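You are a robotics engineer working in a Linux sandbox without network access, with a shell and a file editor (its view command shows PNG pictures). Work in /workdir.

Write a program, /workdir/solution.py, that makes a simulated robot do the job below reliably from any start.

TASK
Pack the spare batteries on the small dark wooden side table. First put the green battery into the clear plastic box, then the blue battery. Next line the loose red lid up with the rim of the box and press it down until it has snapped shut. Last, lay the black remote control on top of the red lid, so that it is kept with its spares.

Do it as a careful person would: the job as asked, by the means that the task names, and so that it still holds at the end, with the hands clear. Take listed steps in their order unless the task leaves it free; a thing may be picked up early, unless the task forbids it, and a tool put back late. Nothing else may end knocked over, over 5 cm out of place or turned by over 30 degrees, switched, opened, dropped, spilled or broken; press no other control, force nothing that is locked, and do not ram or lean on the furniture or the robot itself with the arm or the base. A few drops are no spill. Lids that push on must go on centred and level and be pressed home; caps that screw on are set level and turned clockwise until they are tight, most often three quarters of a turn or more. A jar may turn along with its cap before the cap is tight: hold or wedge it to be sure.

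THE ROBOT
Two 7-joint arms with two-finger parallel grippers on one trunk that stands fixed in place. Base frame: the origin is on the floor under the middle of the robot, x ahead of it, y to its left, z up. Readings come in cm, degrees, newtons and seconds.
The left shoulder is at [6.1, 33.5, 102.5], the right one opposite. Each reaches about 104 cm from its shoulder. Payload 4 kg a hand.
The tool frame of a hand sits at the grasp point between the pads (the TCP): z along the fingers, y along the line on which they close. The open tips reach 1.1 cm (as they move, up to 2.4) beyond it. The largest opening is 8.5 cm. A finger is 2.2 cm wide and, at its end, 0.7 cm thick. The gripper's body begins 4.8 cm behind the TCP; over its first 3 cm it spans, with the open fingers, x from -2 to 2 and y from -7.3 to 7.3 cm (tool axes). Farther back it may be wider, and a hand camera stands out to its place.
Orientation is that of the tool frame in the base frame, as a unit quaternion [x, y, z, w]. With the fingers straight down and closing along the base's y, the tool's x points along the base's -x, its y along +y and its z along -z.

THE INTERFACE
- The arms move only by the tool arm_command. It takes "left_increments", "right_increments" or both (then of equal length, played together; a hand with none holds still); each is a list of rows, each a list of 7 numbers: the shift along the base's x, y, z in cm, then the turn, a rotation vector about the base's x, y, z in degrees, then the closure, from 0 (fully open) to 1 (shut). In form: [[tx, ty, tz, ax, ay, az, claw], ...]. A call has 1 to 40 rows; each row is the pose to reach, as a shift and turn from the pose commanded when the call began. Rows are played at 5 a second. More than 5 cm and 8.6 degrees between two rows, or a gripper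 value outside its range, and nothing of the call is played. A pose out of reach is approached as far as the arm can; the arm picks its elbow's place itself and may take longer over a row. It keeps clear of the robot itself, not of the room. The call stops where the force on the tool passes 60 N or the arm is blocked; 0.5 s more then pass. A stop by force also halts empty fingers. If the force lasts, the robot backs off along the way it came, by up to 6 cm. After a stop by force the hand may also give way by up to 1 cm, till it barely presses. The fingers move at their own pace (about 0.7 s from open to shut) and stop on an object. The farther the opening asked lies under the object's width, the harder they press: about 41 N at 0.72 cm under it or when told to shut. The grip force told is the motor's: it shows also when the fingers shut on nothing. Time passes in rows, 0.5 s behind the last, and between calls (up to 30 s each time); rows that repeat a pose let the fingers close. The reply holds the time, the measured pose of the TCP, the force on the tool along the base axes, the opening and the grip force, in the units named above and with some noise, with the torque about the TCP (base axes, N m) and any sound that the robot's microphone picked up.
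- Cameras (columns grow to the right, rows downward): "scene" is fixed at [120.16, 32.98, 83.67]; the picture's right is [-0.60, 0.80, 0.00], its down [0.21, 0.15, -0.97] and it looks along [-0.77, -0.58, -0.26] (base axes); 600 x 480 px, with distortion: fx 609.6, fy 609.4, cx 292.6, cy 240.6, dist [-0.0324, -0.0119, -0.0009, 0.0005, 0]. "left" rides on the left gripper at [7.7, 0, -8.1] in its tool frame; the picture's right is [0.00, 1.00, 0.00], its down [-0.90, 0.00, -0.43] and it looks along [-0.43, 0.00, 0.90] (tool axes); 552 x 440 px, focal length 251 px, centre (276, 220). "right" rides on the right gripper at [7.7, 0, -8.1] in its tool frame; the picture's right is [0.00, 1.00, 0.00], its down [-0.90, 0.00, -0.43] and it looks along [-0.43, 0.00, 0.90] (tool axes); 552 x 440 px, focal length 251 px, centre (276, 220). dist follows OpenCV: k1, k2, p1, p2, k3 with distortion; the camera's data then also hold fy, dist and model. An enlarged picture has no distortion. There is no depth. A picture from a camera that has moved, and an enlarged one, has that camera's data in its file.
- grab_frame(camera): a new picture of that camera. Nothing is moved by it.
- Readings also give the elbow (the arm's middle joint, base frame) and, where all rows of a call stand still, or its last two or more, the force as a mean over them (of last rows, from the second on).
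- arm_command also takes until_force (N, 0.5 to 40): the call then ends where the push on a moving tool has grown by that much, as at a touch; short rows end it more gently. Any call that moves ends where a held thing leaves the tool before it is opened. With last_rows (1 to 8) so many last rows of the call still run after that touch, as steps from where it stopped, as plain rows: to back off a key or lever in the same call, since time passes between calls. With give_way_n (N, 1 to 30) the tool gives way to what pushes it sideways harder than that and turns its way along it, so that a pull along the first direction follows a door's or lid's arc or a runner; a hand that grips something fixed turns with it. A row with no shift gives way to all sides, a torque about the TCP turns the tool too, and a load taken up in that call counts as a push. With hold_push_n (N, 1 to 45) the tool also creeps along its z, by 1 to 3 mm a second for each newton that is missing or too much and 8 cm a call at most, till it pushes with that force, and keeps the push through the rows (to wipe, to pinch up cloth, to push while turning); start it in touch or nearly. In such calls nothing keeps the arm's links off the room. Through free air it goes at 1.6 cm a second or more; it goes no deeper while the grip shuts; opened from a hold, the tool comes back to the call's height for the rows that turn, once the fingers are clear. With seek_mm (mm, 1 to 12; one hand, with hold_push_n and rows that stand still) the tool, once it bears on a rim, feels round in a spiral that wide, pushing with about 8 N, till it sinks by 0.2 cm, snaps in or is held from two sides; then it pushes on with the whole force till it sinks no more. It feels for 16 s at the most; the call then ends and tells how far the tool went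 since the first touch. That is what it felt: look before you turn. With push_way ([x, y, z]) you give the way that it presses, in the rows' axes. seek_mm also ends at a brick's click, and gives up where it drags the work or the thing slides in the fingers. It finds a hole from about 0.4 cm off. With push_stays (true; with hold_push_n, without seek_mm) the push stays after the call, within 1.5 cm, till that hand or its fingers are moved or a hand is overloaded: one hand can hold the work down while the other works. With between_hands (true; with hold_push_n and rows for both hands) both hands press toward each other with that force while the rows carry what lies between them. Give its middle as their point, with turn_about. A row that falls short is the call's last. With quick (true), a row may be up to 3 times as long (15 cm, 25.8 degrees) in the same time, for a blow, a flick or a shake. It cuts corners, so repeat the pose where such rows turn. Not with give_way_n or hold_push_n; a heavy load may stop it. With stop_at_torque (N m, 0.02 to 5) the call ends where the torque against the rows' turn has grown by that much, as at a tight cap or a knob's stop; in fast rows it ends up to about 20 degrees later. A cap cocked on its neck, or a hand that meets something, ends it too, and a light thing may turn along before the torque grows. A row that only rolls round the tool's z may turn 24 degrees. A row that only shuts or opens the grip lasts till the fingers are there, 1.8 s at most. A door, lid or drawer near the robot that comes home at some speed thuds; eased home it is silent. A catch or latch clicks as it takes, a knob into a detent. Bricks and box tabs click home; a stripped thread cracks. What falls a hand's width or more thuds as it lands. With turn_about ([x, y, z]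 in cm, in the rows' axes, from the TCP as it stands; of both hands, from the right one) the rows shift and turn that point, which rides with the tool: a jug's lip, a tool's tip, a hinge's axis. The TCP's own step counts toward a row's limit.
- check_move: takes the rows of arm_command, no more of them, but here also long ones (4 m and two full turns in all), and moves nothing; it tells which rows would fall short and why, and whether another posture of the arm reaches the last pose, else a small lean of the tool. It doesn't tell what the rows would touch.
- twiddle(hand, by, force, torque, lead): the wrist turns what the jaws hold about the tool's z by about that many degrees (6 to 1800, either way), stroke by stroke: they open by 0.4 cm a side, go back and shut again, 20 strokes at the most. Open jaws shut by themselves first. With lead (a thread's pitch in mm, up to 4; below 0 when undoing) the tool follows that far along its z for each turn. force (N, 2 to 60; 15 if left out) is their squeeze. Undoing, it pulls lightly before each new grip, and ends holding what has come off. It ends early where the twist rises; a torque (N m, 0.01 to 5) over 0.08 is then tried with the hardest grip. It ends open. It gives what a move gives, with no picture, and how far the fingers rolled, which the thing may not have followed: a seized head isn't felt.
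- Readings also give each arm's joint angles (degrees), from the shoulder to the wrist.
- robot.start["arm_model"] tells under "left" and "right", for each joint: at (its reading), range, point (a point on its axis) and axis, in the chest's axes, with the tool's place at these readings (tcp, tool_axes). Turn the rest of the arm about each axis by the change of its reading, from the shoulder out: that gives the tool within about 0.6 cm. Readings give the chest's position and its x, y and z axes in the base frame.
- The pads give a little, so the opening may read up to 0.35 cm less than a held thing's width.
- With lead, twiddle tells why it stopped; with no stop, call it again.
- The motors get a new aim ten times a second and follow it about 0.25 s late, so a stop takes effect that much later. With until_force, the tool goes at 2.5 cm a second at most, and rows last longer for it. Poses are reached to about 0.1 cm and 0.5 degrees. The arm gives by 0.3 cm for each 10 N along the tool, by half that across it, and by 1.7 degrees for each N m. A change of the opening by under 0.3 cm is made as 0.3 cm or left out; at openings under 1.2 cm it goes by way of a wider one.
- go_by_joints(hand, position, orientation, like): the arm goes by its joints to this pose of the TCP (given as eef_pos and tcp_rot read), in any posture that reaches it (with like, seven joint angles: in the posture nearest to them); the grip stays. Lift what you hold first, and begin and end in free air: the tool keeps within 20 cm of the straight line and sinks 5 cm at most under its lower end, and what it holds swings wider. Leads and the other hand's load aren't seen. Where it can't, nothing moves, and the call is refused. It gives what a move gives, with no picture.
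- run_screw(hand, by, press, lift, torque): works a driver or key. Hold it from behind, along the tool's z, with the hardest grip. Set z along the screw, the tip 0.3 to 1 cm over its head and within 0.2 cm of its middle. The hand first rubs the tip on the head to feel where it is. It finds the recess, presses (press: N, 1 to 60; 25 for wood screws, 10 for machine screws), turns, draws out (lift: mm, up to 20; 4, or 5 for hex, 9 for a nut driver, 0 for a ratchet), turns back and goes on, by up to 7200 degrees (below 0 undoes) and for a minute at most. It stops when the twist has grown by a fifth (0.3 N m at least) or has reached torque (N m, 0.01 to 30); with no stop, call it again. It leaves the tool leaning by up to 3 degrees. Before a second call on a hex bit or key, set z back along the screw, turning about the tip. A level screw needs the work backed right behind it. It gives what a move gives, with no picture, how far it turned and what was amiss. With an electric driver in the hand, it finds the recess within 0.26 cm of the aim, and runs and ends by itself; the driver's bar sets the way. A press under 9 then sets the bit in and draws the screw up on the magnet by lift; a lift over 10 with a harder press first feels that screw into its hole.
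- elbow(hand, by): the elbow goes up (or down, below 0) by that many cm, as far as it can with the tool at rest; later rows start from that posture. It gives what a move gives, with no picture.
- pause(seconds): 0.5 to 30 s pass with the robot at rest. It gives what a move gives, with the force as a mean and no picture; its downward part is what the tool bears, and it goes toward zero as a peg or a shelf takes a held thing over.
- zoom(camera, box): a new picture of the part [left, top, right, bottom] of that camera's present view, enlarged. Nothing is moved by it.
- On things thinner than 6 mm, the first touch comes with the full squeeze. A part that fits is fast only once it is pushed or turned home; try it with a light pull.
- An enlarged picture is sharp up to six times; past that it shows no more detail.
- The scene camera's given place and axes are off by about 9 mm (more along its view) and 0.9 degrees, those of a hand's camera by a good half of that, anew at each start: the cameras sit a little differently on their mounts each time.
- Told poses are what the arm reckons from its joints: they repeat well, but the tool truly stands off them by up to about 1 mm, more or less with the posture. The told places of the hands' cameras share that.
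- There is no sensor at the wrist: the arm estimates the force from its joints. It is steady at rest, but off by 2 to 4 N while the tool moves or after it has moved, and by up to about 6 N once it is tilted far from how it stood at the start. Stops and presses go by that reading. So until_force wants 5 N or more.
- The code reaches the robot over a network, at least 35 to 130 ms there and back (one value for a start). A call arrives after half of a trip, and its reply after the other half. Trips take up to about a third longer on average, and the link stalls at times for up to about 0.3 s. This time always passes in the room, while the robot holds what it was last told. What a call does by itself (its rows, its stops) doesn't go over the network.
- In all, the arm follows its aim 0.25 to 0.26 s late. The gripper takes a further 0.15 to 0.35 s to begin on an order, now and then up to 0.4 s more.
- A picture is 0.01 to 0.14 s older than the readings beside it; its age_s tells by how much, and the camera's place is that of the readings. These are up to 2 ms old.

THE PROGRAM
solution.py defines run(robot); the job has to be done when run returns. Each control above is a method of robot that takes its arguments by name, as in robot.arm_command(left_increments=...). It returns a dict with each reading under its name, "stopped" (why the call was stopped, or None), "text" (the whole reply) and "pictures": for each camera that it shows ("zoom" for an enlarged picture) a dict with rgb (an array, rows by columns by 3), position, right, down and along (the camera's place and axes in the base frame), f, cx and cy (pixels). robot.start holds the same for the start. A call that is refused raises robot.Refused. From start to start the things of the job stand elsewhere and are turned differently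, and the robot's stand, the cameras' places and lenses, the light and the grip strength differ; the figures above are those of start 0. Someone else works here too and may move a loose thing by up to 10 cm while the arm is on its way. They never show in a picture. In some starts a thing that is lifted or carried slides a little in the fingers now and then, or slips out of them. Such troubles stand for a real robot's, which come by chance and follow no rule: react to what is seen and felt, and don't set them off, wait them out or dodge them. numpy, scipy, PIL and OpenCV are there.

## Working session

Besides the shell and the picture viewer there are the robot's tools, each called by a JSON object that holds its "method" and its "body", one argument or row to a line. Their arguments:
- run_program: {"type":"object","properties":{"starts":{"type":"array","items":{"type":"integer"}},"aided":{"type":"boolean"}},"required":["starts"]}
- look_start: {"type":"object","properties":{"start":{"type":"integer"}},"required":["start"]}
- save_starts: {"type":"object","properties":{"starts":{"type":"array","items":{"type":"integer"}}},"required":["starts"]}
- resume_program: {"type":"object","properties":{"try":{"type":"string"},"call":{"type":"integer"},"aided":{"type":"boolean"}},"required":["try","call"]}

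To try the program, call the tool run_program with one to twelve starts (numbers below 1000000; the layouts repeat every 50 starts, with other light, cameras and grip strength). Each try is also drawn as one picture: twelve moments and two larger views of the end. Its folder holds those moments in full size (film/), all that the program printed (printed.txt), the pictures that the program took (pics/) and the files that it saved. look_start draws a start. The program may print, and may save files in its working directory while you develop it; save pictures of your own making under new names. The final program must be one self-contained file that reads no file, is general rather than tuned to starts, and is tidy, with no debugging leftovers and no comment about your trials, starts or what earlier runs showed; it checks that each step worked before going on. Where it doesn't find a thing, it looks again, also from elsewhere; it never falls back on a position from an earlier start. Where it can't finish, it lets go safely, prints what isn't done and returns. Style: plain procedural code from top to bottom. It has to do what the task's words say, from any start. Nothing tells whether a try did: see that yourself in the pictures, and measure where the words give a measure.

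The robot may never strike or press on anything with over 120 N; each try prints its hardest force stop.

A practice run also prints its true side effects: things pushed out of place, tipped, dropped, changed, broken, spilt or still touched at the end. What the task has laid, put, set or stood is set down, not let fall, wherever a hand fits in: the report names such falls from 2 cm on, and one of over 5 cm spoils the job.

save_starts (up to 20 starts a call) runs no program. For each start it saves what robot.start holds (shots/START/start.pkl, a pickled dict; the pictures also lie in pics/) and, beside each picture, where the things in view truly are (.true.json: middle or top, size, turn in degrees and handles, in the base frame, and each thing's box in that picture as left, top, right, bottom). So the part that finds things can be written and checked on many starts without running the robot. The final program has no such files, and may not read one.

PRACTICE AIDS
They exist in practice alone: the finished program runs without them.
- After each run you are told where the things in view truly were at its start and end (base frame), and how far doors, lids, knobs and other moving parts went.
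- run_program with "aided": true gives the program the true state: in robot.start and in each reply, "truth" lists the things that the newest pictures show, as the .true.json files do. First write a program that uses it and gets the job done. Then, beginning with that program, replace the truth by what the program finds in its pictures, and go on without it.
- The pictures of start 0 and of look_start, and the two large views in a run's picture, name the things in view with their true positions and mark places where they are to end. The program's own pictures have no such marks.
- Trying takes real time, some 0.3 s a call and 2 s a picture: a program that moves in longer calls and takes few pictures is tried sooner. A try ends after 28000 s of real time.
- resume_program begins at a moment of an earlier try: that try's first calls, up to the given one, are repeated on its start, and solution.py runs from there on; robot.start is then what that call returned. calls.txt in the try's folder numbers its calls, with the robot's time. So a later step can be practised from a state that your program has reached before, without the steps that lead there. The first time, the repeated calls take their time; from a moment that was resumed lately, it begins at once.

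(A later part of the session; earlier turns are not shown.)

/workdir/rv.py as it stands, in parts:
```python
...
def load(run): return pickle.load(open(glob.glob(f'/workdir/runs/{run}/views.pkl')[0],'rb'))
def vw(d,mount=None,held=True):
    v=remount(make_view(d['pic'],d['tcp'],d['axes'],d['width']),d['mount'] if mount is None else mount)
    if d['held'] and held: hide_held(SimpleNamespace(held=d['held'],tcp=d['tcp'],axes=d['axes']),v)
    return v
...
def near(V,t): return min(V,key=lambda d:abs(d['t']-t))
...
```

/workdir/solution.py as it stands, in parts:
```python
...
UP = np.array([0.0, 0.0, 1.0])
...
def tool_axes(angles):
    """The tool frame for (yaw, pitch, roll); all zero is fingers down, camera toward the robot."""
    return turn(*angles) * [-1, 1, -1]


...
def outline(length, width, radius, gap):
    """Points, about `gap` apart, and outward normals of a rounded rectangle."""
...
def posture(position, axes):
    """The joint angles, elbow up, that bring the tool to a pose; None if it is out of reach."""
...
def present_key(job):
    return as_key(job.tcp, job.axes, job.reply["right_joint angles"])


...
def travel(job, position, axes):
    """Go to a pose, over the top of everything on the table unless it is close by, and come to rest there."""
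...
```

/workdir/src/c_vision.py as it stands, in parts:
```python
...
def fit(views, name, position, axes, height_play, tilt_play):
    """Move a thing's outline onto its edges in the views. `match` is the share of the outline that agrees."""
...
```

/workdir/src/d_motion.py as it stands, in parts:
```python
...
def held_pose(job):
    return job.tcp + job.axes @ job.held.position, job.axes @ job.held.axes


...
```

```bash
cd /workdir && cat src/f_steps.py; cat build.sh sm2.sh
```

```text
# ---------------------------------------------------------------- looking

def snapshot(job):
    picture = job.robot.grab_frame(camera="right")["pictures"]["right"]
    return remount(make_view(picture, job.tcp, job.axes, job.width), job.mount)


def hide_held(job, view):
    length, width, height = SHAPES[job.held.name]["size"]
    ring = outline(length, width, SHAPES[job.held.name]["outline"][2], 0.7)[0]
    position, axes = held_pose(job)
    hide(view, position + np.vstack([ring, ring - min(height, 1.8) * UP]) @ axes.T)
    return view


def view_from(job, position, axes):
    if not job.held:
        job.opening = WIDEST
    travel(job, position, axes)
    return hide_held(job, snapshot(job)) if holds(job) else snapshot(job)


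def survey_poses(aim):
    """Poses from which the camera sees the table from all round."""
    for distance, angles in ((44, (180, 10, 0)), (37, (115, -8, -8)), (35, (180, 15, 0)), (37, (245, -3, 10)),
                             (30, (195, 3, -12))):
        axes = tool_axes(angles)
        yield aim - axes @ (distance * np.array([-0.233, 0.0, 0.972]) + CAMERA), axes


def survey(job, aim):
    return [view_from(job, *pose) for pose in survey_poses(aim) if posture(*pose) is not None]


def look_over(job, aim):
    """Two views of a place from above."""
    plans = (plan_view_pose(job, aim, 24, shift) for shift in (-6.5, 6.5))
    return [view_from(job, plan.position, plan.axes) for plan in plans if plan]


def recognise(job, views, name, middle, span):
    """Find a thing near a place: at the height given, on the table, or on top of something else."""
    best, lying = None, lying_top(job, name)
    for height in [middle[2]] + [h for h in lying + np.array([0, 2.5, 5, 7]) if abs(h - middle[2]) > 1]:
        thing = locate(views, name, np.r_[middle[:2], height], span, 0.5, 8.0 if name == "lid" else 0.05)
        if thing and (best is None or thing.match > best.match + 0.05):
            best = thing
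        if name == "box" or (best and best.match > 0.75):
            break
    return best


def find(job, name):
    """Look for a thing where it was last seen, then from all round, then farther afield."""
    last = job.things[name].position
    views = look_over(job, last)
    thing = recognise(job, views, name, last, 14) if views else None
    for shift in ((0, 0, 0), (4, 10, 0), (4, -10, 0)):
        if thing is None:
            views = survey(job, job.middle + shift)
            thing = recognise(job, views, name, np.r_[job.middle[:2], last[2]], 32)
    if thing is None:
        raise Unfinished(f"I can't find the {TITLES[name]}")
    job.things[name] = thing
    if name != "box" and not lid_is_over_box(job):
        job.things["box"] = locate(views, "box", job.things["box"].position, 12) or job.things["box"]
    return thing


def first_look(job):
    """Clear the left arm away, learn how the camera sits, and find the table and everything on it."""
    way = LEFT_HAND_PARKED - job.reply["left_eef_pos"]
    shifts = np.linspace(0, way, int(np.linalg.norm(way) / 4) + 2)[1:]
    note(job, job.robot.arm_command(left_increments=[[*shift.tolist(), 0, 0, 0, 0] for shift in shifts]))
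    position, axes = next(survey_poses(WORK_AREA))
    note(job, job.robot.go_by_joints(hand="right", position=position.tolist(), like=posture(position, axes).tolist(),
                                     orientation=Rotation.from_matrix(axes).as_quat().tolist()))
    views = survey(job, WORK_AREA)
    job.mount = calibrate(views)
    views = [remount(view, job.mount) for view in views]
    for shift in ((0, 0, 0), (4, 10, 0), (4, -10, 0)):
        if any(shift):
            views = survey(job, job.middle + shift)
        for rise_by in (0, -3, 3, -6, 6):
            if "lid" not in job.things and (lid := locate(views, "lid", WORK_AREA + (2.7 + rise_by) * UP, 32, 3, 8)):
                job.things["lid"], job.table = lid, lid.position[2] - SHAPES["lid"]["size"][2]
        for name in SHAPES:
            middle = np.r_[WORK_AREA[:2], lying_top(job, name)]
            if name not in job.things and (thing := locate(views, name, middle, 32, 1.0)):
                job.things[name] = thing
                if name == "box":
                    job.table = thing.position[2] - SHAPES["box"]["size"][2]
        if len(job.things) == len(SHAPES):
            job.middle = np.r_[np.mean([thing.position[:2] for thing in job.things.values()], axis=0), job.table]
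            return
    raise Unfinished("I can't find the " + ", ".join(TITLES[name] for name in SHAPES if name not in job.things))


def approach(job, name, planner):
    """Bring the hand to where a plan begins, and fit the plan to where a thing is seen from there.

    Gives None if what the hand carried was lost on the way.
    """
    loaded = job.held is not None
    for _ in range(TRIES):
        plan, before = planner(job), job.things[name]
        if plan is None:
            raise Unfinished(f"the {TITLES[name]} is out of reach")
        if not loaded:
            job.opening = plan.opening
        travel(job, plan.hover + plan.aside, plan.axes)
        if loaded and not holds(job):
            return None
        view = hide_held(job, snapshot(job)) if loaded else snapshot(job)
        seen = locate([view], name, before.position, 12, tilt_play=3.0 if name == "lid" else 0.05, expected=before.axes)
        if seen is None:
            find(job, name)
            if loaded and not holds(job):
                return None
            continue
        swing = (yaw_of(seen.axes) - yaw_of(before.axes) + 90) % 180 - 90
        job.things[name] = SimpleNamespace(name=name, position=seen.position, axes=turn(swing) @ before.axes)
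        shift = (seen.position - before.position) * [1, 1, 0]
        if np.linalg.norm(shift) < 1.2 and abs(swing) < 8:
            carry = lambda point: before.position + shift + turn(swing) @ (point - before.position)
            plan.position, plan.hover, plan.axes = carry(plan.position), carry(plan.hover), turn(swing) @ plan.axes
            return plan
    raise Unfinished(f"I can't get a steady sight of the {TITLES[name]}")


# ---------------------------------------------------------------- taking and setting down

def descend(job, plan, above, beyond):
    """From the hover, feel the way down to a plan's pose and on to a touch. True if that came where expected."""
    move(job, plan.hover, plan.axes, step=2.0)
    if not move(job, plan.position + above * UP, plan.axes, step=0.5, until_force=7):
        lower(job, above + beyond)
    return job.tcp[2] < plan.position[2] + above - 0.15


def correct_heights(job, table):
    """Given the table's height as felt, take the camera's error along its view out of all that it sees."""
    error = table + SHAPES["box"]["size"][2] - job.things["box"].position[2]
    if abs(error) < 1.0:
        job.table, job.mount = table, job.mount - [0, 0, error, 0, 0, 0]
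        for thing in job.things.values():
            thing.position = thing.position + error * UP


def take(job, name):
    """Pick up a battery or the remote. True if it is in the hand."""
    plan = approach(job, name, lambda job: plan_grip(job, name))
    if descend(job, plan, 0.7, 1.2):
        felt = job.tcp[2] - tip_drop(job.axes, job.width)
        move(job, job.tcp + plan.gap * UP)
        set_fingers(job, plan.held.width - 0.8)
        if abs(job.width - plan.held.width) < 0.4:
            job.held, job.by_ends = plan.held, plan.held.width > 3
            correct_heights(job, felt)
        else:
            set_fingers(job, plan.opening)
    move(job, job.tcp + plan.hover - plan.position, step=1.0)
    return holds(job)


def put(job, onto, planner):
    """Set the held thing down in the box or on the lid, unless it is lost on the way."""
    for _ in range(TRIES):
        plan = approach(job, onto, planner)
        if plan is None:
            return
        play = plan.opening - job.held.width
        if descend(job, plan, 2.0 if onto == "box" else 1.6, 1.2) or not holds(job):
            return let_go(job, play)
        rise(job)
    raise Unfinished(f"something keeps the {TITLES[job.held.name]} from going down")


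def lies_in_box(job, name):
    box = job.things["box"]
    x, y, z = (job.things[name].position - box.position) @ box.axes
    return abs(x) < 7.3 and abs(y) < 3.7 and z < -2.0


def pack_battery(job, name):
    for _ in range(TRIES):
        if take(job, name):
            put(job, "box", plan_into_box)
        find(job, name)
        if lies_in_box(job, name):
            return
    raise Unfinished(f"the {TITLES[name]} doesn't stay in the fingers")


# ---------------------------------------------------------------- the lid

def flatten(lid):
    """Take small tilts of the lid, along it and across it, for level."""
    yaw, *tilts = Rotation.from_matrix(lid.axes).as_euler("ZYX", degrees=True)
    lid.axes = turn(yaw, *(tilt if abs(tilt) > 2 else 0.0 for tilt in tilts))


def pinch_lid(job):
    """Take the lid by its raised border, at the middle of an end. Gives the plan if it is in the hand."""
    flatten(job.things["lid"])
    plan = approach(job, "lid", plan_pinch)
    if descend(job, plan, 0.7, 0.35):
        move(job, job.tcp - 0.2 * UP)
        set_fingers(job, 0.8)
        if 1.05 < job.width < 1.5:
            job.held = plan.held
        else:
            set_fingers(job, plan.opening)
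    rise(job)
    return plan if holds(job) else None


def facing(box, lengthwise):
    return turned_round(box, 0 if box.axes[:, 0] @ lengthwise > 0 else 180)


def sight_rim(job, box):
    """With the lid beside the rim, see in one view how it lies in the hand and where the box is. None if it isn't."""
    view = snapshot(job)
    lid = fit([view], "lid", *held_pose(job), 0.3, 3.0)
    if lid.match > 0.55:
        job.held.position, job.held.axes = (lid.position - job.tcp) @ job.axes, job.axes.T @ lid.axes
    seen = locate([hide_held(job, view)], "box", box.position, 4, expected=box.axes)
    if seen is None or np.linalg.norm(seen.position - box.position) > 1.5:
        return None
    seen.position[2], seen.axes = box.position[2], turn(yaw_of(seen.axes))
    return facing(seen, box.axes[:, 0])


def put_lid_back(job):
    plan = plan_lid_back(job)
    if plan is None:
        raise Unfinished("I can't lay the lid back on the table")
    travel(job, plan.hover, plan.axes)
    descend(job, plan, 1.0, 0.0)
    let_go(job, 1.4)


def seat_lid(job, lengthwise):
    """Line the held lid up with the rim and lay it on. If the box has gone, put the lid back and look for the box."""
    box = facing(job.things["box"], lengthwise)
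    travel(job, *seating_path(box, job.held)[0])
    if not holds(job):
        return
    box = sight_rim(job, box)
    if box is None:
        put_lid_back(job)
        find(job, "box")
        return
    job.things["box"] = box
    _, over, hooked, against, level = seating_path(box, job.held)
    move(job, over[0] + 1.2 * UP, over[1], step=1.0)
    settle(job, *over)
    for pose, options in ((hooked, dict(step=0.25, until_force=5)), (against, dict(step=0.2)),
                          (level, dict(step=0.15, turn_step=1.0, until_force=5))):
        if holds(job):
            move(job, *pose, **options)
    let_go(job, 0.6)


def lid_is_tilted(lid):
    """Whether one end or side of the lid stands clearly higher than the other."""
    return max(abs(lid.axes[2, :2] * SHAPES["lid"]["size"][:2])) > 0.55


def lid_is_seated(job):
    lid = job.things["lid"]
    return (lid_is_over_box(job) and not lid_is_tilted(lid)
            and abs(lid.position[2] - lying_top(job, "box") - LID_SEATED) < 0.45)


def lid_is_caught(job):
    """Whether the lid is nearly on, with one side or end still resting on top of the rim."""
    lid, box = job.things["lid"], job.things["box"]
    return (lid_is_tilted(lid) and tilt_of(lid.axes) < 10 and np.linalg.norm((lid.position - box.position)[:2]) < 1.5
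            and abs((yaw_of(lid.axes) - yaw_of(box.axes) + 90) % 180 - 90) < 6)


def nudge_lid(job):
    """Push the low side of a caught lid inward, so that its high side drops over the rim."""
    lid = job.things["lid"]
    slope = lid.axes[2, :2] * SHAPES["lid"]["size"][:2]
    axis = int(np.argmax(abs(slope)))
    inward = unit(np.sign(slope[axis]) * lid.axes[:, axis] * [1, 1, 0])
    spot = lid.position - inward * (SHAPES["lid"]["size"][axis] / 2 + 1.3)
    spot[2] = lying_top(job, "box") - 0.6
    plan = plan_fingertips(job, spot, obstacles(job, but=["lid", "box"]), np.degrees(np.arctan2(inward[1], inward[0])))
    if plan is None:
        return
    job.opening = 0.0
    travel(job, plan.hover + UP, plan.axes)
    if not move(job, plan.position, plan.axes, step=0.5, until_force=6):
        move(job, plan.position + 1.3 * inward, plan.axes, step=0.15)
        move(job, plan.position + 0.5 * UP, plan.axes)
    rise(job)


def heard_snap(job):
    sounds = [line for line in job.reply["text"].split("\n") if line.startswith("heard")]
    return any("snap" in line or "click" in line for line in sounds)


def press_lid(job, along):
    """Press the seated lid home. It is shut if it snapped without springing back, or if it has stayed lower."""
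    plan = approach(job, "lid", lambda job: plan_press(job, along))
    shut = False
    if descend(job, plan, 0.7, 0.6):
        loose = job.tcp[2]
        # Under the load the arm bends away from its shoulder; the rows make up for that.
        x, y = (1.4 * unit((job.tcp - SHOULDER)[:2])).tolist()
        rows = [[-x * min(1, i / 6), -y * min(1, i / 6), 0, 0, 0, 0, 1] for i in range(1, 16)]
        note(job, job.robot.arm_command(right_increments=rows, hold_push_n=45, push_way=[0, 0, -1]))
        snapped = heard_snap(job)
        rows = [[x * i / 10, y * i / 10, 0.4 * i, 0, 0, 0, 1] for i in range(1, 11)]
        note(job, job.robot.arm_command(right_increments=rows))
        snapped = snapped and not heard_snap(job)
        move(job, np.r_[job.tcp[:2], loose + 0.6], step=1.0)
        snapped = snapped and not heard_snap(job)
        lower(job, 1.2)
        shut = loose - job.tcp[2] > (0.02 if snapped else 0.08)
    rise(job)
    return shut


def shut_box(job):
    """Lay the lid on the rim and press it home, going after each move by how the lid is seen to lie."""
    job.lid_place, spots, nudged = find(job, "lid"), cycle((0.0, 0.0, -4.5, 4.5)), False
    job.things["lid"] = turned_round(job.lid_place, 0)
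    for _ in range(2 * TRIES):
        if lid_is_seated(job):
            if press_lid(job, next(spots)):
                job.things["box"].position[:2] = job.things["lid"].position[:2]
                return
        elif lid_is_caught(job) and not nudged:
            nudge_lid(job)
            nudged = True
        elif plan := pinch_lid(job):
            nudged = False
            if plan.reaches_box:
                seat_lid(job, plan.lengthwise)
            else:
                put_lid_back(job)
        find(job, "lid")
    raise Unfinished("the lid doesn't " + ("snap shut" if lid_is_seated(job) else "go onto the rim"))


# ---------------------------------------------------------------- the job

def lay_remote(job):
    for _ in range(TRIES):
        if take(job, "remote"):
            put(job, "lid", plan_onto_lid)
        remote, lid = find(job, "remote"), job.things["lid"]
        x, y, z = (remote.position - lid.position) @ lid.axes
        if abs(x) < 2.5 and abs(y) < 1.8 and abs(z - 1.6) < 0.9:
            return
    raise Unfinished("the remote doesn't stay on the lid")


def leave_safely(job):
    """Set down what the hand still holds, on whatever is under it, and raise the hand."""
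    if holds(job):
        lower(job, job.tcp[2] - job.table, step=0.5)
    let_go(job, 1.0)


def run(robot):
    job = SimpleNamespace(robot=robot, things={}, held=None, by_ends=False, opening=WIDEST, mount=np.zeros(6),
                          table=WORK_AREA[2], middle=WORK_AREA)
    note(job, robot.start)
    steps = [("find the things", first_look),
             ("put the green battery into the box", lambda job: pack_battery(job, "green")),
             ("put the blue battery into the box", lambda job: pack_battery(job, "blue")),
             ("put the lid on the box and press it shut", shut_box),
             ("lay the remote on the lid", lay_remote)]
    for done, (_, step) in enumerate(steps):
        try:
            step(job)
        except (Unfinished, robot.Refused) as reason:
            print(f"Stopped: {reason}. Not done: {'; '.join(title for title, _ in steps[done:])}.")
            leave_safely(job)
            return
    print("Done: both batteries are in the shut box and the remote lies on its lid.")
#!/bin/bash
cd /workdir; cat src/[a-f]_*.py > solution.py; [ "$1" = final ] || cat dev_tail.py >> solution.py
[ "$1" = drop ] && { echo "$2" >> solution.py; cat dev_drop.py >> solution.py; }
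python -m py_compile solution.py && wc -l solution.py
#!/bin/bash
python /workdir/sm.py $1 | sed 's/Tg Pbo fg Tbl Pbo fbl/../; s/stopped in row//g;s/(right hand): the held thing le[ft]*/lost/g;s/\[snap\] Tr Pl fr$/OK/'
```

```bash
cd /workdir && ./sm2.sh 028; cat dev_tail.py; cat rv.py; ls runs/028_start55 | head; wc -l runs/028_start55/log.txt runs/028_start58/log.txt
```

```text
53 201.7 .. fl pinch seat fl press [snap stops so far: 1] {146.7 heard: snap stops so far: 1  15 (ri} Tr {169.2 stops so far: 1  6 (right hand): th} fr Tr Pl fr
54 180.8 .. fl pinch seat fl press OK
55 411.1 .. fl pinch seat ? BACK {133.0  7 lost} fbo fl ? pinch seat BACK fbo fl ? pinch seat BACK fbo fl pinch seat BACK fbo fl ? pinch seat BACK fbo fl ? pinch seat fl press [snap stops so far: 1] {368.8 heard: snap stops so far: 1  15 (ri} Tr Pl fr
57 170.4 .. fl pinch seat fl press OK
58 297.4 .. fl pinch seat ? BACK fbo fl pinch seat ? BACK fbo fl pinch seat ? BACK fbo fl ? pinch seat fl NUDGE fl press OK
59 210.7 .. fl pinch {116.7  4 lost} fl pinch seat fl press OK
60 177.6 .. fl pinch seat fl press OK
61 211.5 .. fl pinch seat fl pinch seat fl press OK
62 180.5 .. fl pinch seat fl press OK
63 188.8 .. fl pinch seat fl press OK
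64 183.1 .. fl pinch seat fl press OK
65 180.7 .. fl pinch seat fl press OK


# ================= development only
import pickle as _pickle, time as _time, traceback as _tb
np.set_printoptions(suppress=True, precision=2, linewidth=250)
_D = SimpleNamespace(truth={}, depth=0, job=None, views=[], t=0.0)
def _log(*a):
    with open('log.txt', 'a') as f: print('%6.1f' % _D.t, ' ' * _D.depth + ' '.join(' '.join(str(x) for x in a).split(' ' if a[0].startswith('Trace') else None)), file=f)
def _truth(T):
    bs = [t for t in T if t['name'] == 'rechargeable battery']
    for t in T:
        c = np.array(t['centre'], float)
        if t['name'] == 'food box': _D.truth['box'] = (c + [0, 0, 3.1], t['yaw'], t['tilt'])
        if t['name'] == 'lid': _D.truth['lid'] = (c + [0, 0, .85], t['yaw'], t['tilt'])
        if t['name'] == 'disc player remote': _D.truth['remote'] = (c + [0, 0, .9], t['yaw'] + 90, t['tilt'])
    _D.truth['bats'] = [(np.array(t['centre']) + [0, 0, .7], t['yaw'] + 90, t['tilt']) for t in bs]
def _err(th):
    if th is None: return 'None'
    o = '%s %s yaw %.1f tilt %.1f m %.2f' % (th.name, th.position, yaw_of(th.axes), tilt_of(th.axes), getattr(th, 'match', -1))
    t = _D.truth.get(th.name) if th.name not in BATTERIES else min(_D.truth.get('bats', []), key=lambda b: np.linalg.norm(b[0] - th.position), default=None)
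    if t: o += ' ERR %s %.1f (tilt %s)' % (th.position - t[0], (yaw_of(th.axes) - t[1] + 90) % 180 - 90, t[2])
    return o
class _Robot:
    def __init__(s, r): s.r = r; s.start = r.start; s.Refused = r.Refused
    def __getattr__(s, n):
        def call(**k):
            r = getattr(s.r, n)(**k)
            if r.get('truth'): _truth(r['truth'])
            if 'right_eef_pos' in r:
                _D.t = r['time']
                ex = [l[:110] for l in r['text'].split('\n') if not l.strip().startswith(('left_', 'right_', 'chest', 'time')) and 'joints allow' not in l]
                a = Rotation.from_matrix(Rotation.from_quat(r['right_tcp_rot']).as_matrix() * [-1, 1, -1]).as_euler('ZYX', degrees=True).round(1)
                ex = ['TOUCH' if 'changed by as much' in e else e[:110] for e in ex]
                _log('.', len(k.get('right_increments', [])), np.array(r['right_eef_pos']), a, 'F', np.array(r['right_contact_force']).round().astype(int), 'w', r['right_width'], 'j', np.array(r['right_joint angles']).round().astype(int)[2:], *ex)
            elif 'pictures' in r and _D.job:
                j = _D.job; _D.views.append(dict(t=_D.t, pic=r['pictures']['right'], tcp=j.tcp, axes=j.axes, width=j.width, mount=j.mount, truth=dict(_D.truth), held=_pickle.loads(_pickle.dumps(j.held)), things=_pickle.loads(_pickle.dumps(j.things))))
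            return r
        return call
def _wrap(n, show=None, enter=True):
    f = globals()[n]
    def g(*a, **k):
        if enter: _log('>', n, *[x for x in a if isinstance(x, str)])
        _D.depth += 1; t = _time.process_time()
        try: r = f(*a, **k)
        finally: _D.depth -= 1
        if show: _log('<', n, show(r), '(%.1fs)' % (_time.process_time() - t))
        return r
    globals()[n] = g
def _plan(p):
    if p is None: return 'None'
    return 'cost %.2f %s %s open %.1f' % (p.cost, p.position, Rotation.from_matrix(p.axes * [-1, 1, -1]).as_euler('ZYX', degrees=True).round(0), p.opening)
for _n in ('find', 'take', 'put', 'survey', 'pinch_lid', 'seat_lid', 'nudge_lid', 'press_lid', 'put_lid_back', 'lay_remote', 'pack_battery', 'shut_box', 'leave_safely'): _wrap(_n)
for _n in ('plan_grip', 'plan_into_box', 'plan_onto_lid', 'plan_pinch'): _wrap(_n, _plan, False)
_wrap('fit_held', _err, False) if 'fit_held' in globals() else None
_wrap('locate', _err, False); _wrap('calibrate', str, False)
_note = note
def note(job, reply):
    _D.job = job; return _note(job, reply)
_run = run
def run(robot):
    if robot.start.get('truth'): _truth(robot.start['truth'])
    try: _run(_Robot(robot))
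    except Exception: _log(_tb.format_exc()); print('CRASH')
    _log('end', _D.truth)
    _pickle.dump(_D.views, open('views.pkl', 'wb'))
import pickle,glob,sys,time
exec(''.join(open(f).read() for f in sorted(glob.glob('/workdir/src/[a-f]_*.py'))))
np.set_printoptions(suppress=True,precision=2,linewidth=200)
def load(run): return pickle.load(open(glob.glob(f'/workdir/runs/{run}/views.pkl')[0],'rb'))
def vw(d,mount=None,held=True):
    v=remount(make_view(d['pic'],d['tcp'],d['axes'],d['width']),d['mount'] if mount is None else mount)
    if d['held'] and held: hide_held(SimpleNamespace(held=d['held'],tcp=d['tcp'],axes=d['axes']),v)
    return v
def draw(d,names=()):
    v=vw(d); im=v.rgb[...,::-1].copy()
    cv2.drawContours(im,cv2.findContours((v.seen<.5).astype(np.uint8),cv2.RETR_LIST,cv2.CHAIN_APPROX_SIMPLE)[0],-1,(0,255,255),1)
    for n in names:
        th=d['things'][n]
        for p in project(v,th.position+(outline(*SHAPES[n]['outline'],.8)[0]-SHAPES[n]['depths'][0]*UP)@th.axes.T): cv2.circle(im,tuple(np.clip(p.round(),-999,999).astype(int)),1,(0,255,0),-1)
    cv2.putText(im,'%.1f'%d['t'],(5,18),0,.6,(0,255,0),2); return im
def sheet(ims,cols=3,f='pics/b.png'):
    while len(ims)%cols: ims.append(ims[0]*0)
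    cv2.imwrite('/workdir/'+f,np.vstack([np.hstack(ims[i:i+cols]) for i in range(0,len(ims),cols)]))
def near(V,t): return min(V,key=lambda d:abs(d['t']-t))
if __name__=='__main__':
    ims=[]
    for a in sys.argv[1:]:
        run,ts,*n=a.split(':'); V=load(run); ims+=[draw(near(V,float(t)),n) for t in ts.split(',')]
    sheet(ims,min(3,len(ims)))
calls.txt
film
film.png
log.txt
pics
printed.txt
solution.py
views.pkl
  278 runs/028_start55/log.txt
  230 runs/028_start58/log.txt
  508 total
```

```bash
cd /workdir && awk '/> shut_box/{f=1} f' runs/028_start55/log.txt | head -32 | cut -c1-220; echo ------; grep -n "locate box\|> find\|> seat\|> put_lid\|> take\|> put" runs/028_start58/log.txt | cut -c1-200 | head -50
```

```text
  96.7 > shut_box
  96.7  > find lid
  99.8   . 11 [ 53.09 -21.5 62.89] [125.3 19.8 -0.1] F [-2 2 0] w 8.53 j [ 26 103 -14 14 -73]
 101.8   . 6 [ 63.62 -13.89 62.85] [125.4 20.2 0.2] F [-3 1 1] w 8.53 j [ 30 74 -14 36 -77]
 101.8   < locate lid [ 59.53 -19.5 49.23] yaw 89.7 tilt 3.7 m 1.00 ERR [0.03 0. 0.08] -0.3 (tilt 4) (0.2s)
 101.8   < locate box [ 82.05 -21.99 53.1 ] yaw 74.1 tilt 0.0 m 0.83 ERR [ 0.05 -0.09 -0. ] -0.9 (tilt 0) (0.2s)
 101.8  > pinch_lid
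 101.8   < plan_pinch cost 9.12 [ 59.19 -11.75 51.93] [-179. -16. -4.] open 2.6 (0.2s)
 105.5   . 12 [ 59.14 -12.09 56.98] [-179.5 -16. -3.8] F [0 1 1] w 2.55 j [ -6 51 -2 61 -15]
 105.5   < locate lid [ 59.46 -19.47 49.22] yaw 89.6 tilt 3.5 m 1.00 ERR [-0.04 0.03 0.07] -0.4 (tilt 4) (0.1s)
 106.7   . 1 [ 59.13 -12.09 56.86] [-179.5 -16. -3.8] F [-1 0 1] w 2.55 j [ -6 51 -2 61 -15]
 109.1   . 9 [ 59.1 -11.69 52.61] [-179.5 -16. -3.8] F [0 0 1] w 2.55 j [ -6 46 -2 60 -15]
 111.1   . 7 [ 59.19 -11.65 51.86] [-179. -16. -3.6] F [-1 1 4] w 2.55 j [ -6 45 -2 60 -14]
 111.9   . 1 [ 59.21 -11.65 51.83] [-179. -16. -3.6] F [-2 1 8] w 2.55 j [ -6 45 -2 60 -14]
 113.9   . 1 [ 59.38 -11.77 51.9 ] [-179.3 -16. -3.5] F [-2 -2 10] w 1.19 j [ -6 44 -2 61 -15]
 115.5   . 5 [ 59.06 -11.69 58.84] [-179.2 -16.2 -3.7] F [ 0 1 -1] w 1.19 j [ -7 52 -1 62 -16]
 115.5  > seat_lid
 120.3   . 21 [ 74.03 -23.95 59.66] [-45.1 -21.5 -0.7] F [-4 3 0] w 1.19 j [-10 58 46 42 87]
 122.3   . 7 [ 82.4 -30.31 59.64] [-16.1 -22.7 0.1] F [-1 1 0] w 1.19 j [-22 50 52 35 128]
 122.3   < locate None (0.1s)
 122.3   > put_lid_back
 127.9    . 23 [ 59.23 -10.29 59.37] [-153.8 -17.8 0.4] F [-1 1 0] w 1.19 j [-5 42 6 72 0]
 130.3    . 9 [ 59.24 -11.54 55.7 ] [176.2 -16.4 0.7] F [-1 0 0] w 1.19 j [ -4 46 -1 64 -21]
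 131.1    . 1 [ 59.21 -11.62 55.83] [176.2 -16.4 0.7] F [ 0 1 -1] w 1.19 j [ -4 46 -1 64 -21]
 133.0    . 7 [ 59.24 -11.7 52.65] [175.7 -16.1 1. ] F [0 0 1] w 0.41 j [ -4 44 -1 63 -22] stopped in row 7 (right hand): the held thing left the tool; the commanded pose is now the measured one
 134.6    . 5 [ 59.28 -11.67 59.45] [175.7 -16. 0.8] F [-1 0 -1] w 0.85 j [ -4 50 -1 64 -22]
 134.6   > find box
 137.2    . 10 [ 79.36 -28.35 66.71] [175.6 19.9 0. ] F [-2 1 1] w 8.53 j [ 1 61 5 29 -13]
 139.2    . 6 [ 80.37 -15.33 66.74] [175.6 19.8 0. ] F [-2 0 1] w 8.53 j [ 5 50 3 37 -24]
 139.2    < locate box [ 85.42 -22.02 53.04] yaw 48.4 tilt 0.0 m 1.00 ERR [ 0.02 -0.02 -0.06] 0.4 (tilt 0) (0.1s)
 139.2  > find lid
 142.4   . 11 [ 53.41 -22.71 63.32] [135.6 20.1 -0.2] F [-1 1 1] w 8.53 j [ 23 107 -14 6 -61]
------
14:  20.6 < locate box [ 69.38 -25.54 53.27] yaw 72.3 tilt 0.0 m 1.00 ERR [-0.12 -0.04 0.17] 0.3 (tilt 0) (0.3s)
16:  20.6  > take green
26:  36.7  > put box
29:  41.8   < locate box [ 69.35 -25.53 53.07] yaw 72.4 tilt 0.0 m 1.00 ERR [-0.15 -0.03 -0.03] 0.4 (tilt 0) (0.2s)
35:  53.8  > find green
39:  57.4   < locate box [ 69.35 -25.55 53.04] yaw 72.5 tilt 0.0 m 1.00 ERR [-0.15 -0.05 -0.06] 0.5 (tilt 0) (0.1s)
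41:  57.4  > take blue
51:  69.9  > put box
54:  73.7   < locate box [ 69.37 -25.52 53.15] yaw 72.5 tilt 0.0 m 1.00 ERR [-0.13 -0.02 0.05] 0.5 (tilt 0) (0.1s)
60:  85.2  > find blue
64:  88.6   < locate box [ 69.35 -25.54 53.13] yaw 72.4 tilt 0.0 m 0.98 ERR [-0.15 -0.04 0.03] 0.4 (tilt 0) (0.1s)
66:  88.6  > find lid
70:  92.9   < locate box [ 69.08 -13.89 53.16] yaw 89.7 tilt 0.0 m 0.56 ERR [-0.42 11.61 0.06] 17.7 (tilt 0) (0.2s)
81: 105.7  > seat_lid
84: 108.9   > put_lid_back
91: 120.2   > find box
94: 124.2    < locate box [ 69.35 -25.55 53.13] yaw 72.4 tilt 0.0 m 1.00 ERR [-0.15 -0.05 0.03] 0.4 (tilt 0) (0.1s)
95: 124.2  > find lid
99: 129.1   < locate box [ 69.07 -13.9 53.18] yaw 89.5 tilt 0.0 m 0.55 ERR [-0.43 11.6 0.08] 17.5 (tilt 0) (0.2s)
110: 141.7  > seat_lid
113: 144.8   > put_lid_back
120: 156.0   > find box
123: 161.0    < locate box [ 69.37 -25.54 53.14] yaw 72.4 tilt 0.0 m 1.00 ERR [-0.13 -0.04 0.04] 0.4 (tilt 0) (0.1s)
124: 161.0  > find lid
128: 165.9   < locate box [ 69.11 -13.88 53.19] yaw 89.5 tilt 0.0 m 0.55 ERR [-0.39 11.62 0.09] 17.5 (tilt 0) (0.2s)
139: 178.5  > seat_lid
142: 181.6   > put_lid_back
149: 192.7   > find box
152: 196.9    < locate box [ 69.36 -25.54 53.14] yaw 72.4 tilt 0.0 m 1.00 ERR [-0.14 -0.04 0.04] 0.4 (tilt 0) (0.1s)
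153: 196.9  > find lid
168: 213.6  > seat_lid
170: 217.2   < locate box [ 69.34 -25.51 53.14] yaw 72.5 tilt 0.0 m 0.98 ERR [-0.16 -0.01 0.04] 0.5 (tilt 0) (0.2s)
181: 229.7  > find lid
191: 244.6  > find lid
207: 266.8  > take remote
217: 280.6  > put lid
226: 293.7  > find remote
```

```bash
cd /workdir && cat > /tmp/q.py <<'E'
from rv import *
V=load('028_start55')
for t in (105.5,122.3):
    d=near(V,t); print(d['t'],d['truth'])
d=near(V,122.3); v=vw(d,held=False)
job=SimpleNamespace(held=d['held'],tcp=d['tcp'],axes=d['axes'])
p,a=held_pose(job); print(p,Rotation.from_matrix(a).as_euler('ZYX',degrees=True))
l=fit([v],'lid',p,a,.3,3.); print(l.position,Rotation.from_matrix(l.axes).as_euler('ZYX',degrees=True),l.match)
E
PYTHONPATH=. python /tmp/q.py; grep -n "" runs/028_start55/calls.txt | sed -n 60,80p | cut -c1-200
```

```text
60:60 111.9 s arm_command
61:61 113.9 s arm_command
62:62 115.5 s arm_command
63:63 120.3 s arm_command
64:64 122.3 s arm_command
65:65 122.5 s grab_frame
66:66 127.9 s arm_command
67:67 130.3 s arm_command
68:68 131.1 s arm_command
69:69 133.0 s arm_command
70:70 134.6 s arm_command
71:71 137.2 s arm_command
72:72 137.4 s grab_frame
73:73 139.2 s arm_command
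74:74 139.4 s grab_frame
75:75 142.4 s arm_command
76:76 142.5 s grab_frame
77:77 144.3 s arm_command
78:78 144.5 s grab_frame
79:79 147.7 s arm_command
80:80 147.9 s grab_frameTraceback (most recent call last):
  File "/tmp/q.py", line 1, in <module>
    from rv import *
  File "/workdir/rv.py", line 2, in <module>
    exec(''.join(open(f).read() for f in sorted(glob.glob('/workdir/src/[a-f]_*.py'))))
    ~~~~^^^^^^^^^^^^^^^^^^^^^^^^^^^^^^^^^^^^^^^^^^^^^^^^^^^^^^^^^^^^^^^^^^^^^^^^^^^^^^^
  File "<string>", line 8, in <module>
ModuleNotFoundError: No module named 'cv2'
```

```bash
cd /workdir && which -a python python3; python -c "import cv2; print(cv2.__version__)"; echo $PYTHONPATH; cp /tmp/q.py q.py; python q.py
```

```text
/bin/python
/bin/python3
4.12.0
105.5 {'box': (array([ 82. , -21.9,  53.1]), 75.0, 0), 'remote': (array([56.6,  0.2, 48.8]), 85.0, 0), 'lid': (array([ 59.5 , -19.5 ,  49.15]), -90.0, 4), 'bats': [(array([ 83. , -18.6,  48.8]), 172.0, 0), (array([ 81.7, -22.6,  48.8]), 165.0, 0)]}
122.3 {'box': (array([ 85.4, -22. ,  53.1]), 48.0, 0), 'remote': (array([56.6,  0.2, 48.8]), 85.0, 0), 'lid': (array([ 84.5 , -22.8 ,  56.65]), 75.0, 8), 'bats': [(array([ 87.6, -19.5,  48.8]), 146.0, 0), (array([ 84.8, -22.6,  48.8]), 138.0, 0)]}
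[ 84.46 -22.68  57.4 ] [73.95 -0.06 -6.7 ]
[ 83.98 -22.63  57.45] [77.36  0.94 -6.33] 0.5901639344262295
```

```bash
cd /workdir && cat > q.py <<'E'
from rv import *
V=load('028_start55')
d=near(V,122.3); d0=near(V,105.5)
th0=[x for x in V if len(x['things'])==5][0]['things']
middle=np.r_[np.mean([t.position[:2] for t in th0.values()],axis=0),47]
ax=tool_axes((-179.2,-16.2,-3.7))
calls=[]
class R:
    def arm_command(s,right_increments,**k):
        calls.append(right_increments); return {'right_width':1.19,'right_eef_pos':[0,0,0],'right_tcp_rot':[0,1,0,0],'stopped':None}
job=SimpleNamespace(robot=R(),held=d['held'],things=d['things'],tcp=np.array([59.06,-11.69,58.84]),axes=ax,reply={'right_joint angles':[0,0,-7,52,-1,62,-16]},table=47.03,middle=middle,opening=0.8)
_f=follow
def follow(job,keys,**k):
    for key in [present_key(job)]+keys:
        A=tool_axes(key[3:]); p,a=key[:3]+A@job.held.position,A@job.held.axes
        ring=outline(17.6,9.8,3,1)[0]-2.7*UP
        print(key,p,(p+ring@a.T)[:,2].min(), posture(key[:3],A))
    return _f(job,keys,**k)
travel(job,d['tcp'],d['axes'])
print([len(c) for c in calls])
open('solution.py','w').write('calls=%r\n'%np.round(calls[0],3).tolist()+'''
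import numpy as np
from scipy.spatial.transform import Rotation as R
def run(robot):
    rows=np.array(calls); prev=np.zeros(7)
    for i in range(0,len(rows),3):
        ch=[[*(r[:3]-prev[:3]),*(R.from_rotvec(r[3:6],degrees=True)*R.from_rotvec(prev[3:6],degrees=True).inv()).as_rotvec(degrees=True),r[6]] for r in rows[i:i+3]]
        r=robot.arm_command(right_increments=np.array(ch).tolist()); prev=rows[i:i+3][-1]
        g=robot.grab_frame(camera='scene')
        print(i,r['right_eef_pos'],r['right_contact_force'],[(t['name'],t['centre'],t['yaw'],t['tilt']) for t in g['truth'] if t['name'] in('lid','food box')])
''')
E
python q.py
```

```text
[22, 6]
```

{"method": "resume_program", "body": {
  "try": "028_start55",
  "call": 62,
  "aided": true
}}

```text
start 55: the program ran to its end; ended at 126 s after 16 calls; force stops 0; side effects: food box/cap is still touched; picture: runs/029_start55/film.png
truly, at the start (base frame, cm): rechargeable battery middle [77.8, 5.6, 47.7], turned 88.0 degrees; food box middle [82.0, -21.9, 50.0], turned 75.0 degrees; rechargeable battery middle [68.6, -6.6, 47.7], turned 37.0 degrees; disc player remote middle [56.6, 0.2, 47.9], turned -5.0 degrees; lid middle [59.5, -19.5, 48.3], turned -90.0 degrees; disc player remote eject button middle [56.1, 6.9, 49.0], slid to -0.0 (shut 0.0, open 0.2); disc player remote play button middle [55.9, 4.5, 49.0], slid to -0.0 (shut 0.0, open 0.2); disc player remote stop button middle [58.1, 4.3, 49.0], slid to -0.0 (shut 0.0, open 0.2); grey cushion middle [27.1, -48.0, 52.3]
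truly, at the end (base frame, cm): rechargeable battery middle [87.6, -19.5, 48.1], turned 57.0 degrees; food box middle [85.4, -22.1, 50.0], turned 49.0 degrees; rechargeable battery middle [84.8, -22.6, 48.1], turned 49.0 degrees; disc player remote middle [56.6, 0.2, 47.9], turned -5.0 degrees; lid middle [80.6, -19.3, 55.7], turned 51.0 degrees; coaster middle [82.0, -2.4, 47.2], turned -90.0 degrees; disc player remote stop button middle [58.1, 4.3, 49.0], slid to -0.0 (shut 0.0, open 0.2); disc player remote play button middle [55.9, 4.5, 49.0], slid to -0.0 (shut 0.0, open 0.2); disc player remote eject button middle [56.1, 6.9, 49.0], slid to -0.0 (shut 0.0, open 0.2)
truly, parts that move: disc player remote eject button slides from 0 (shut) to 2 (open) mm: -0 at the start, -0 to -0 on the way, -0 at the end; disc player remote play button slides from 0 (shut) to 2 (open) mm: -0 at the start, -0 to -0 on the way, -0 at the end; disc player remote stop button slides from 0 (shut) to 2 (open) mm: -0 at the start, -0 to -0 on the way, -0 at the end
0 [59.22, -11.01, 59.42] [-0.7, 1.0, -1.2] [('food box', [82.0, -21.9, 50.0], 75.0, 0), ('lid', [61.2, -18.4, 55.9], -77.0, 3)]
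3 [59.33, -10.13, 59.49] [-1.4, 0.6, -0.1] [('food box', [82.0, -21.9, 50.0], 75.0, 0), ('lid', [63.8, -16.3, 56.0], -56.0, 3)]
6 [60.42, -11.15, 59.46] [-2.9, 0.5, -0.4] [('food box', [82.0, -21.9, 50.0], 75.0, 0), ('lid', [66.9, -15.5, 56.1], -36.0, 3)]
9 [62.19, -13.18, 59.57] [-1.5, -0.2, -1.0] [('food box', [82.0, -21.9, 50.0], 75.0, 0), ('lid', [69.7, -15.0, 55.5], -15.0, 7)]
12 [65.39, -16.41, 59.61] [-2.2, 2.0, -0.3] [('food box', [84.2, -22.0, 50.0], 60.0, 0), ('lid', [73.0, -15.6, 55.5], 5.0, 7)]
15 [69.32, -20.22, 59.64] [-0.9, 1.0, -0.6] [('food box', [85.3, -22.1, 50.0], 50.0, 0), ('lid', [76.2, -16.7, 55.6], 26.0, 7)]
18 [74.01, -23.96, 59.64] [-2.4, 2.1, -0.2] [('food box', [85.4, -22.1, 50.0], 49.0, 0), ('lid', [79.4, -18.5, 55.6], 45.0, 7)]
21 [75.75, -25.29, 59.69] [-2.3, -0.3, 0.8] [('food box', [85.4, -22.1, 50.0], 49.0, 0), ('lid', [80.6, -19.3, 55.7], 51.0, 7)]
```

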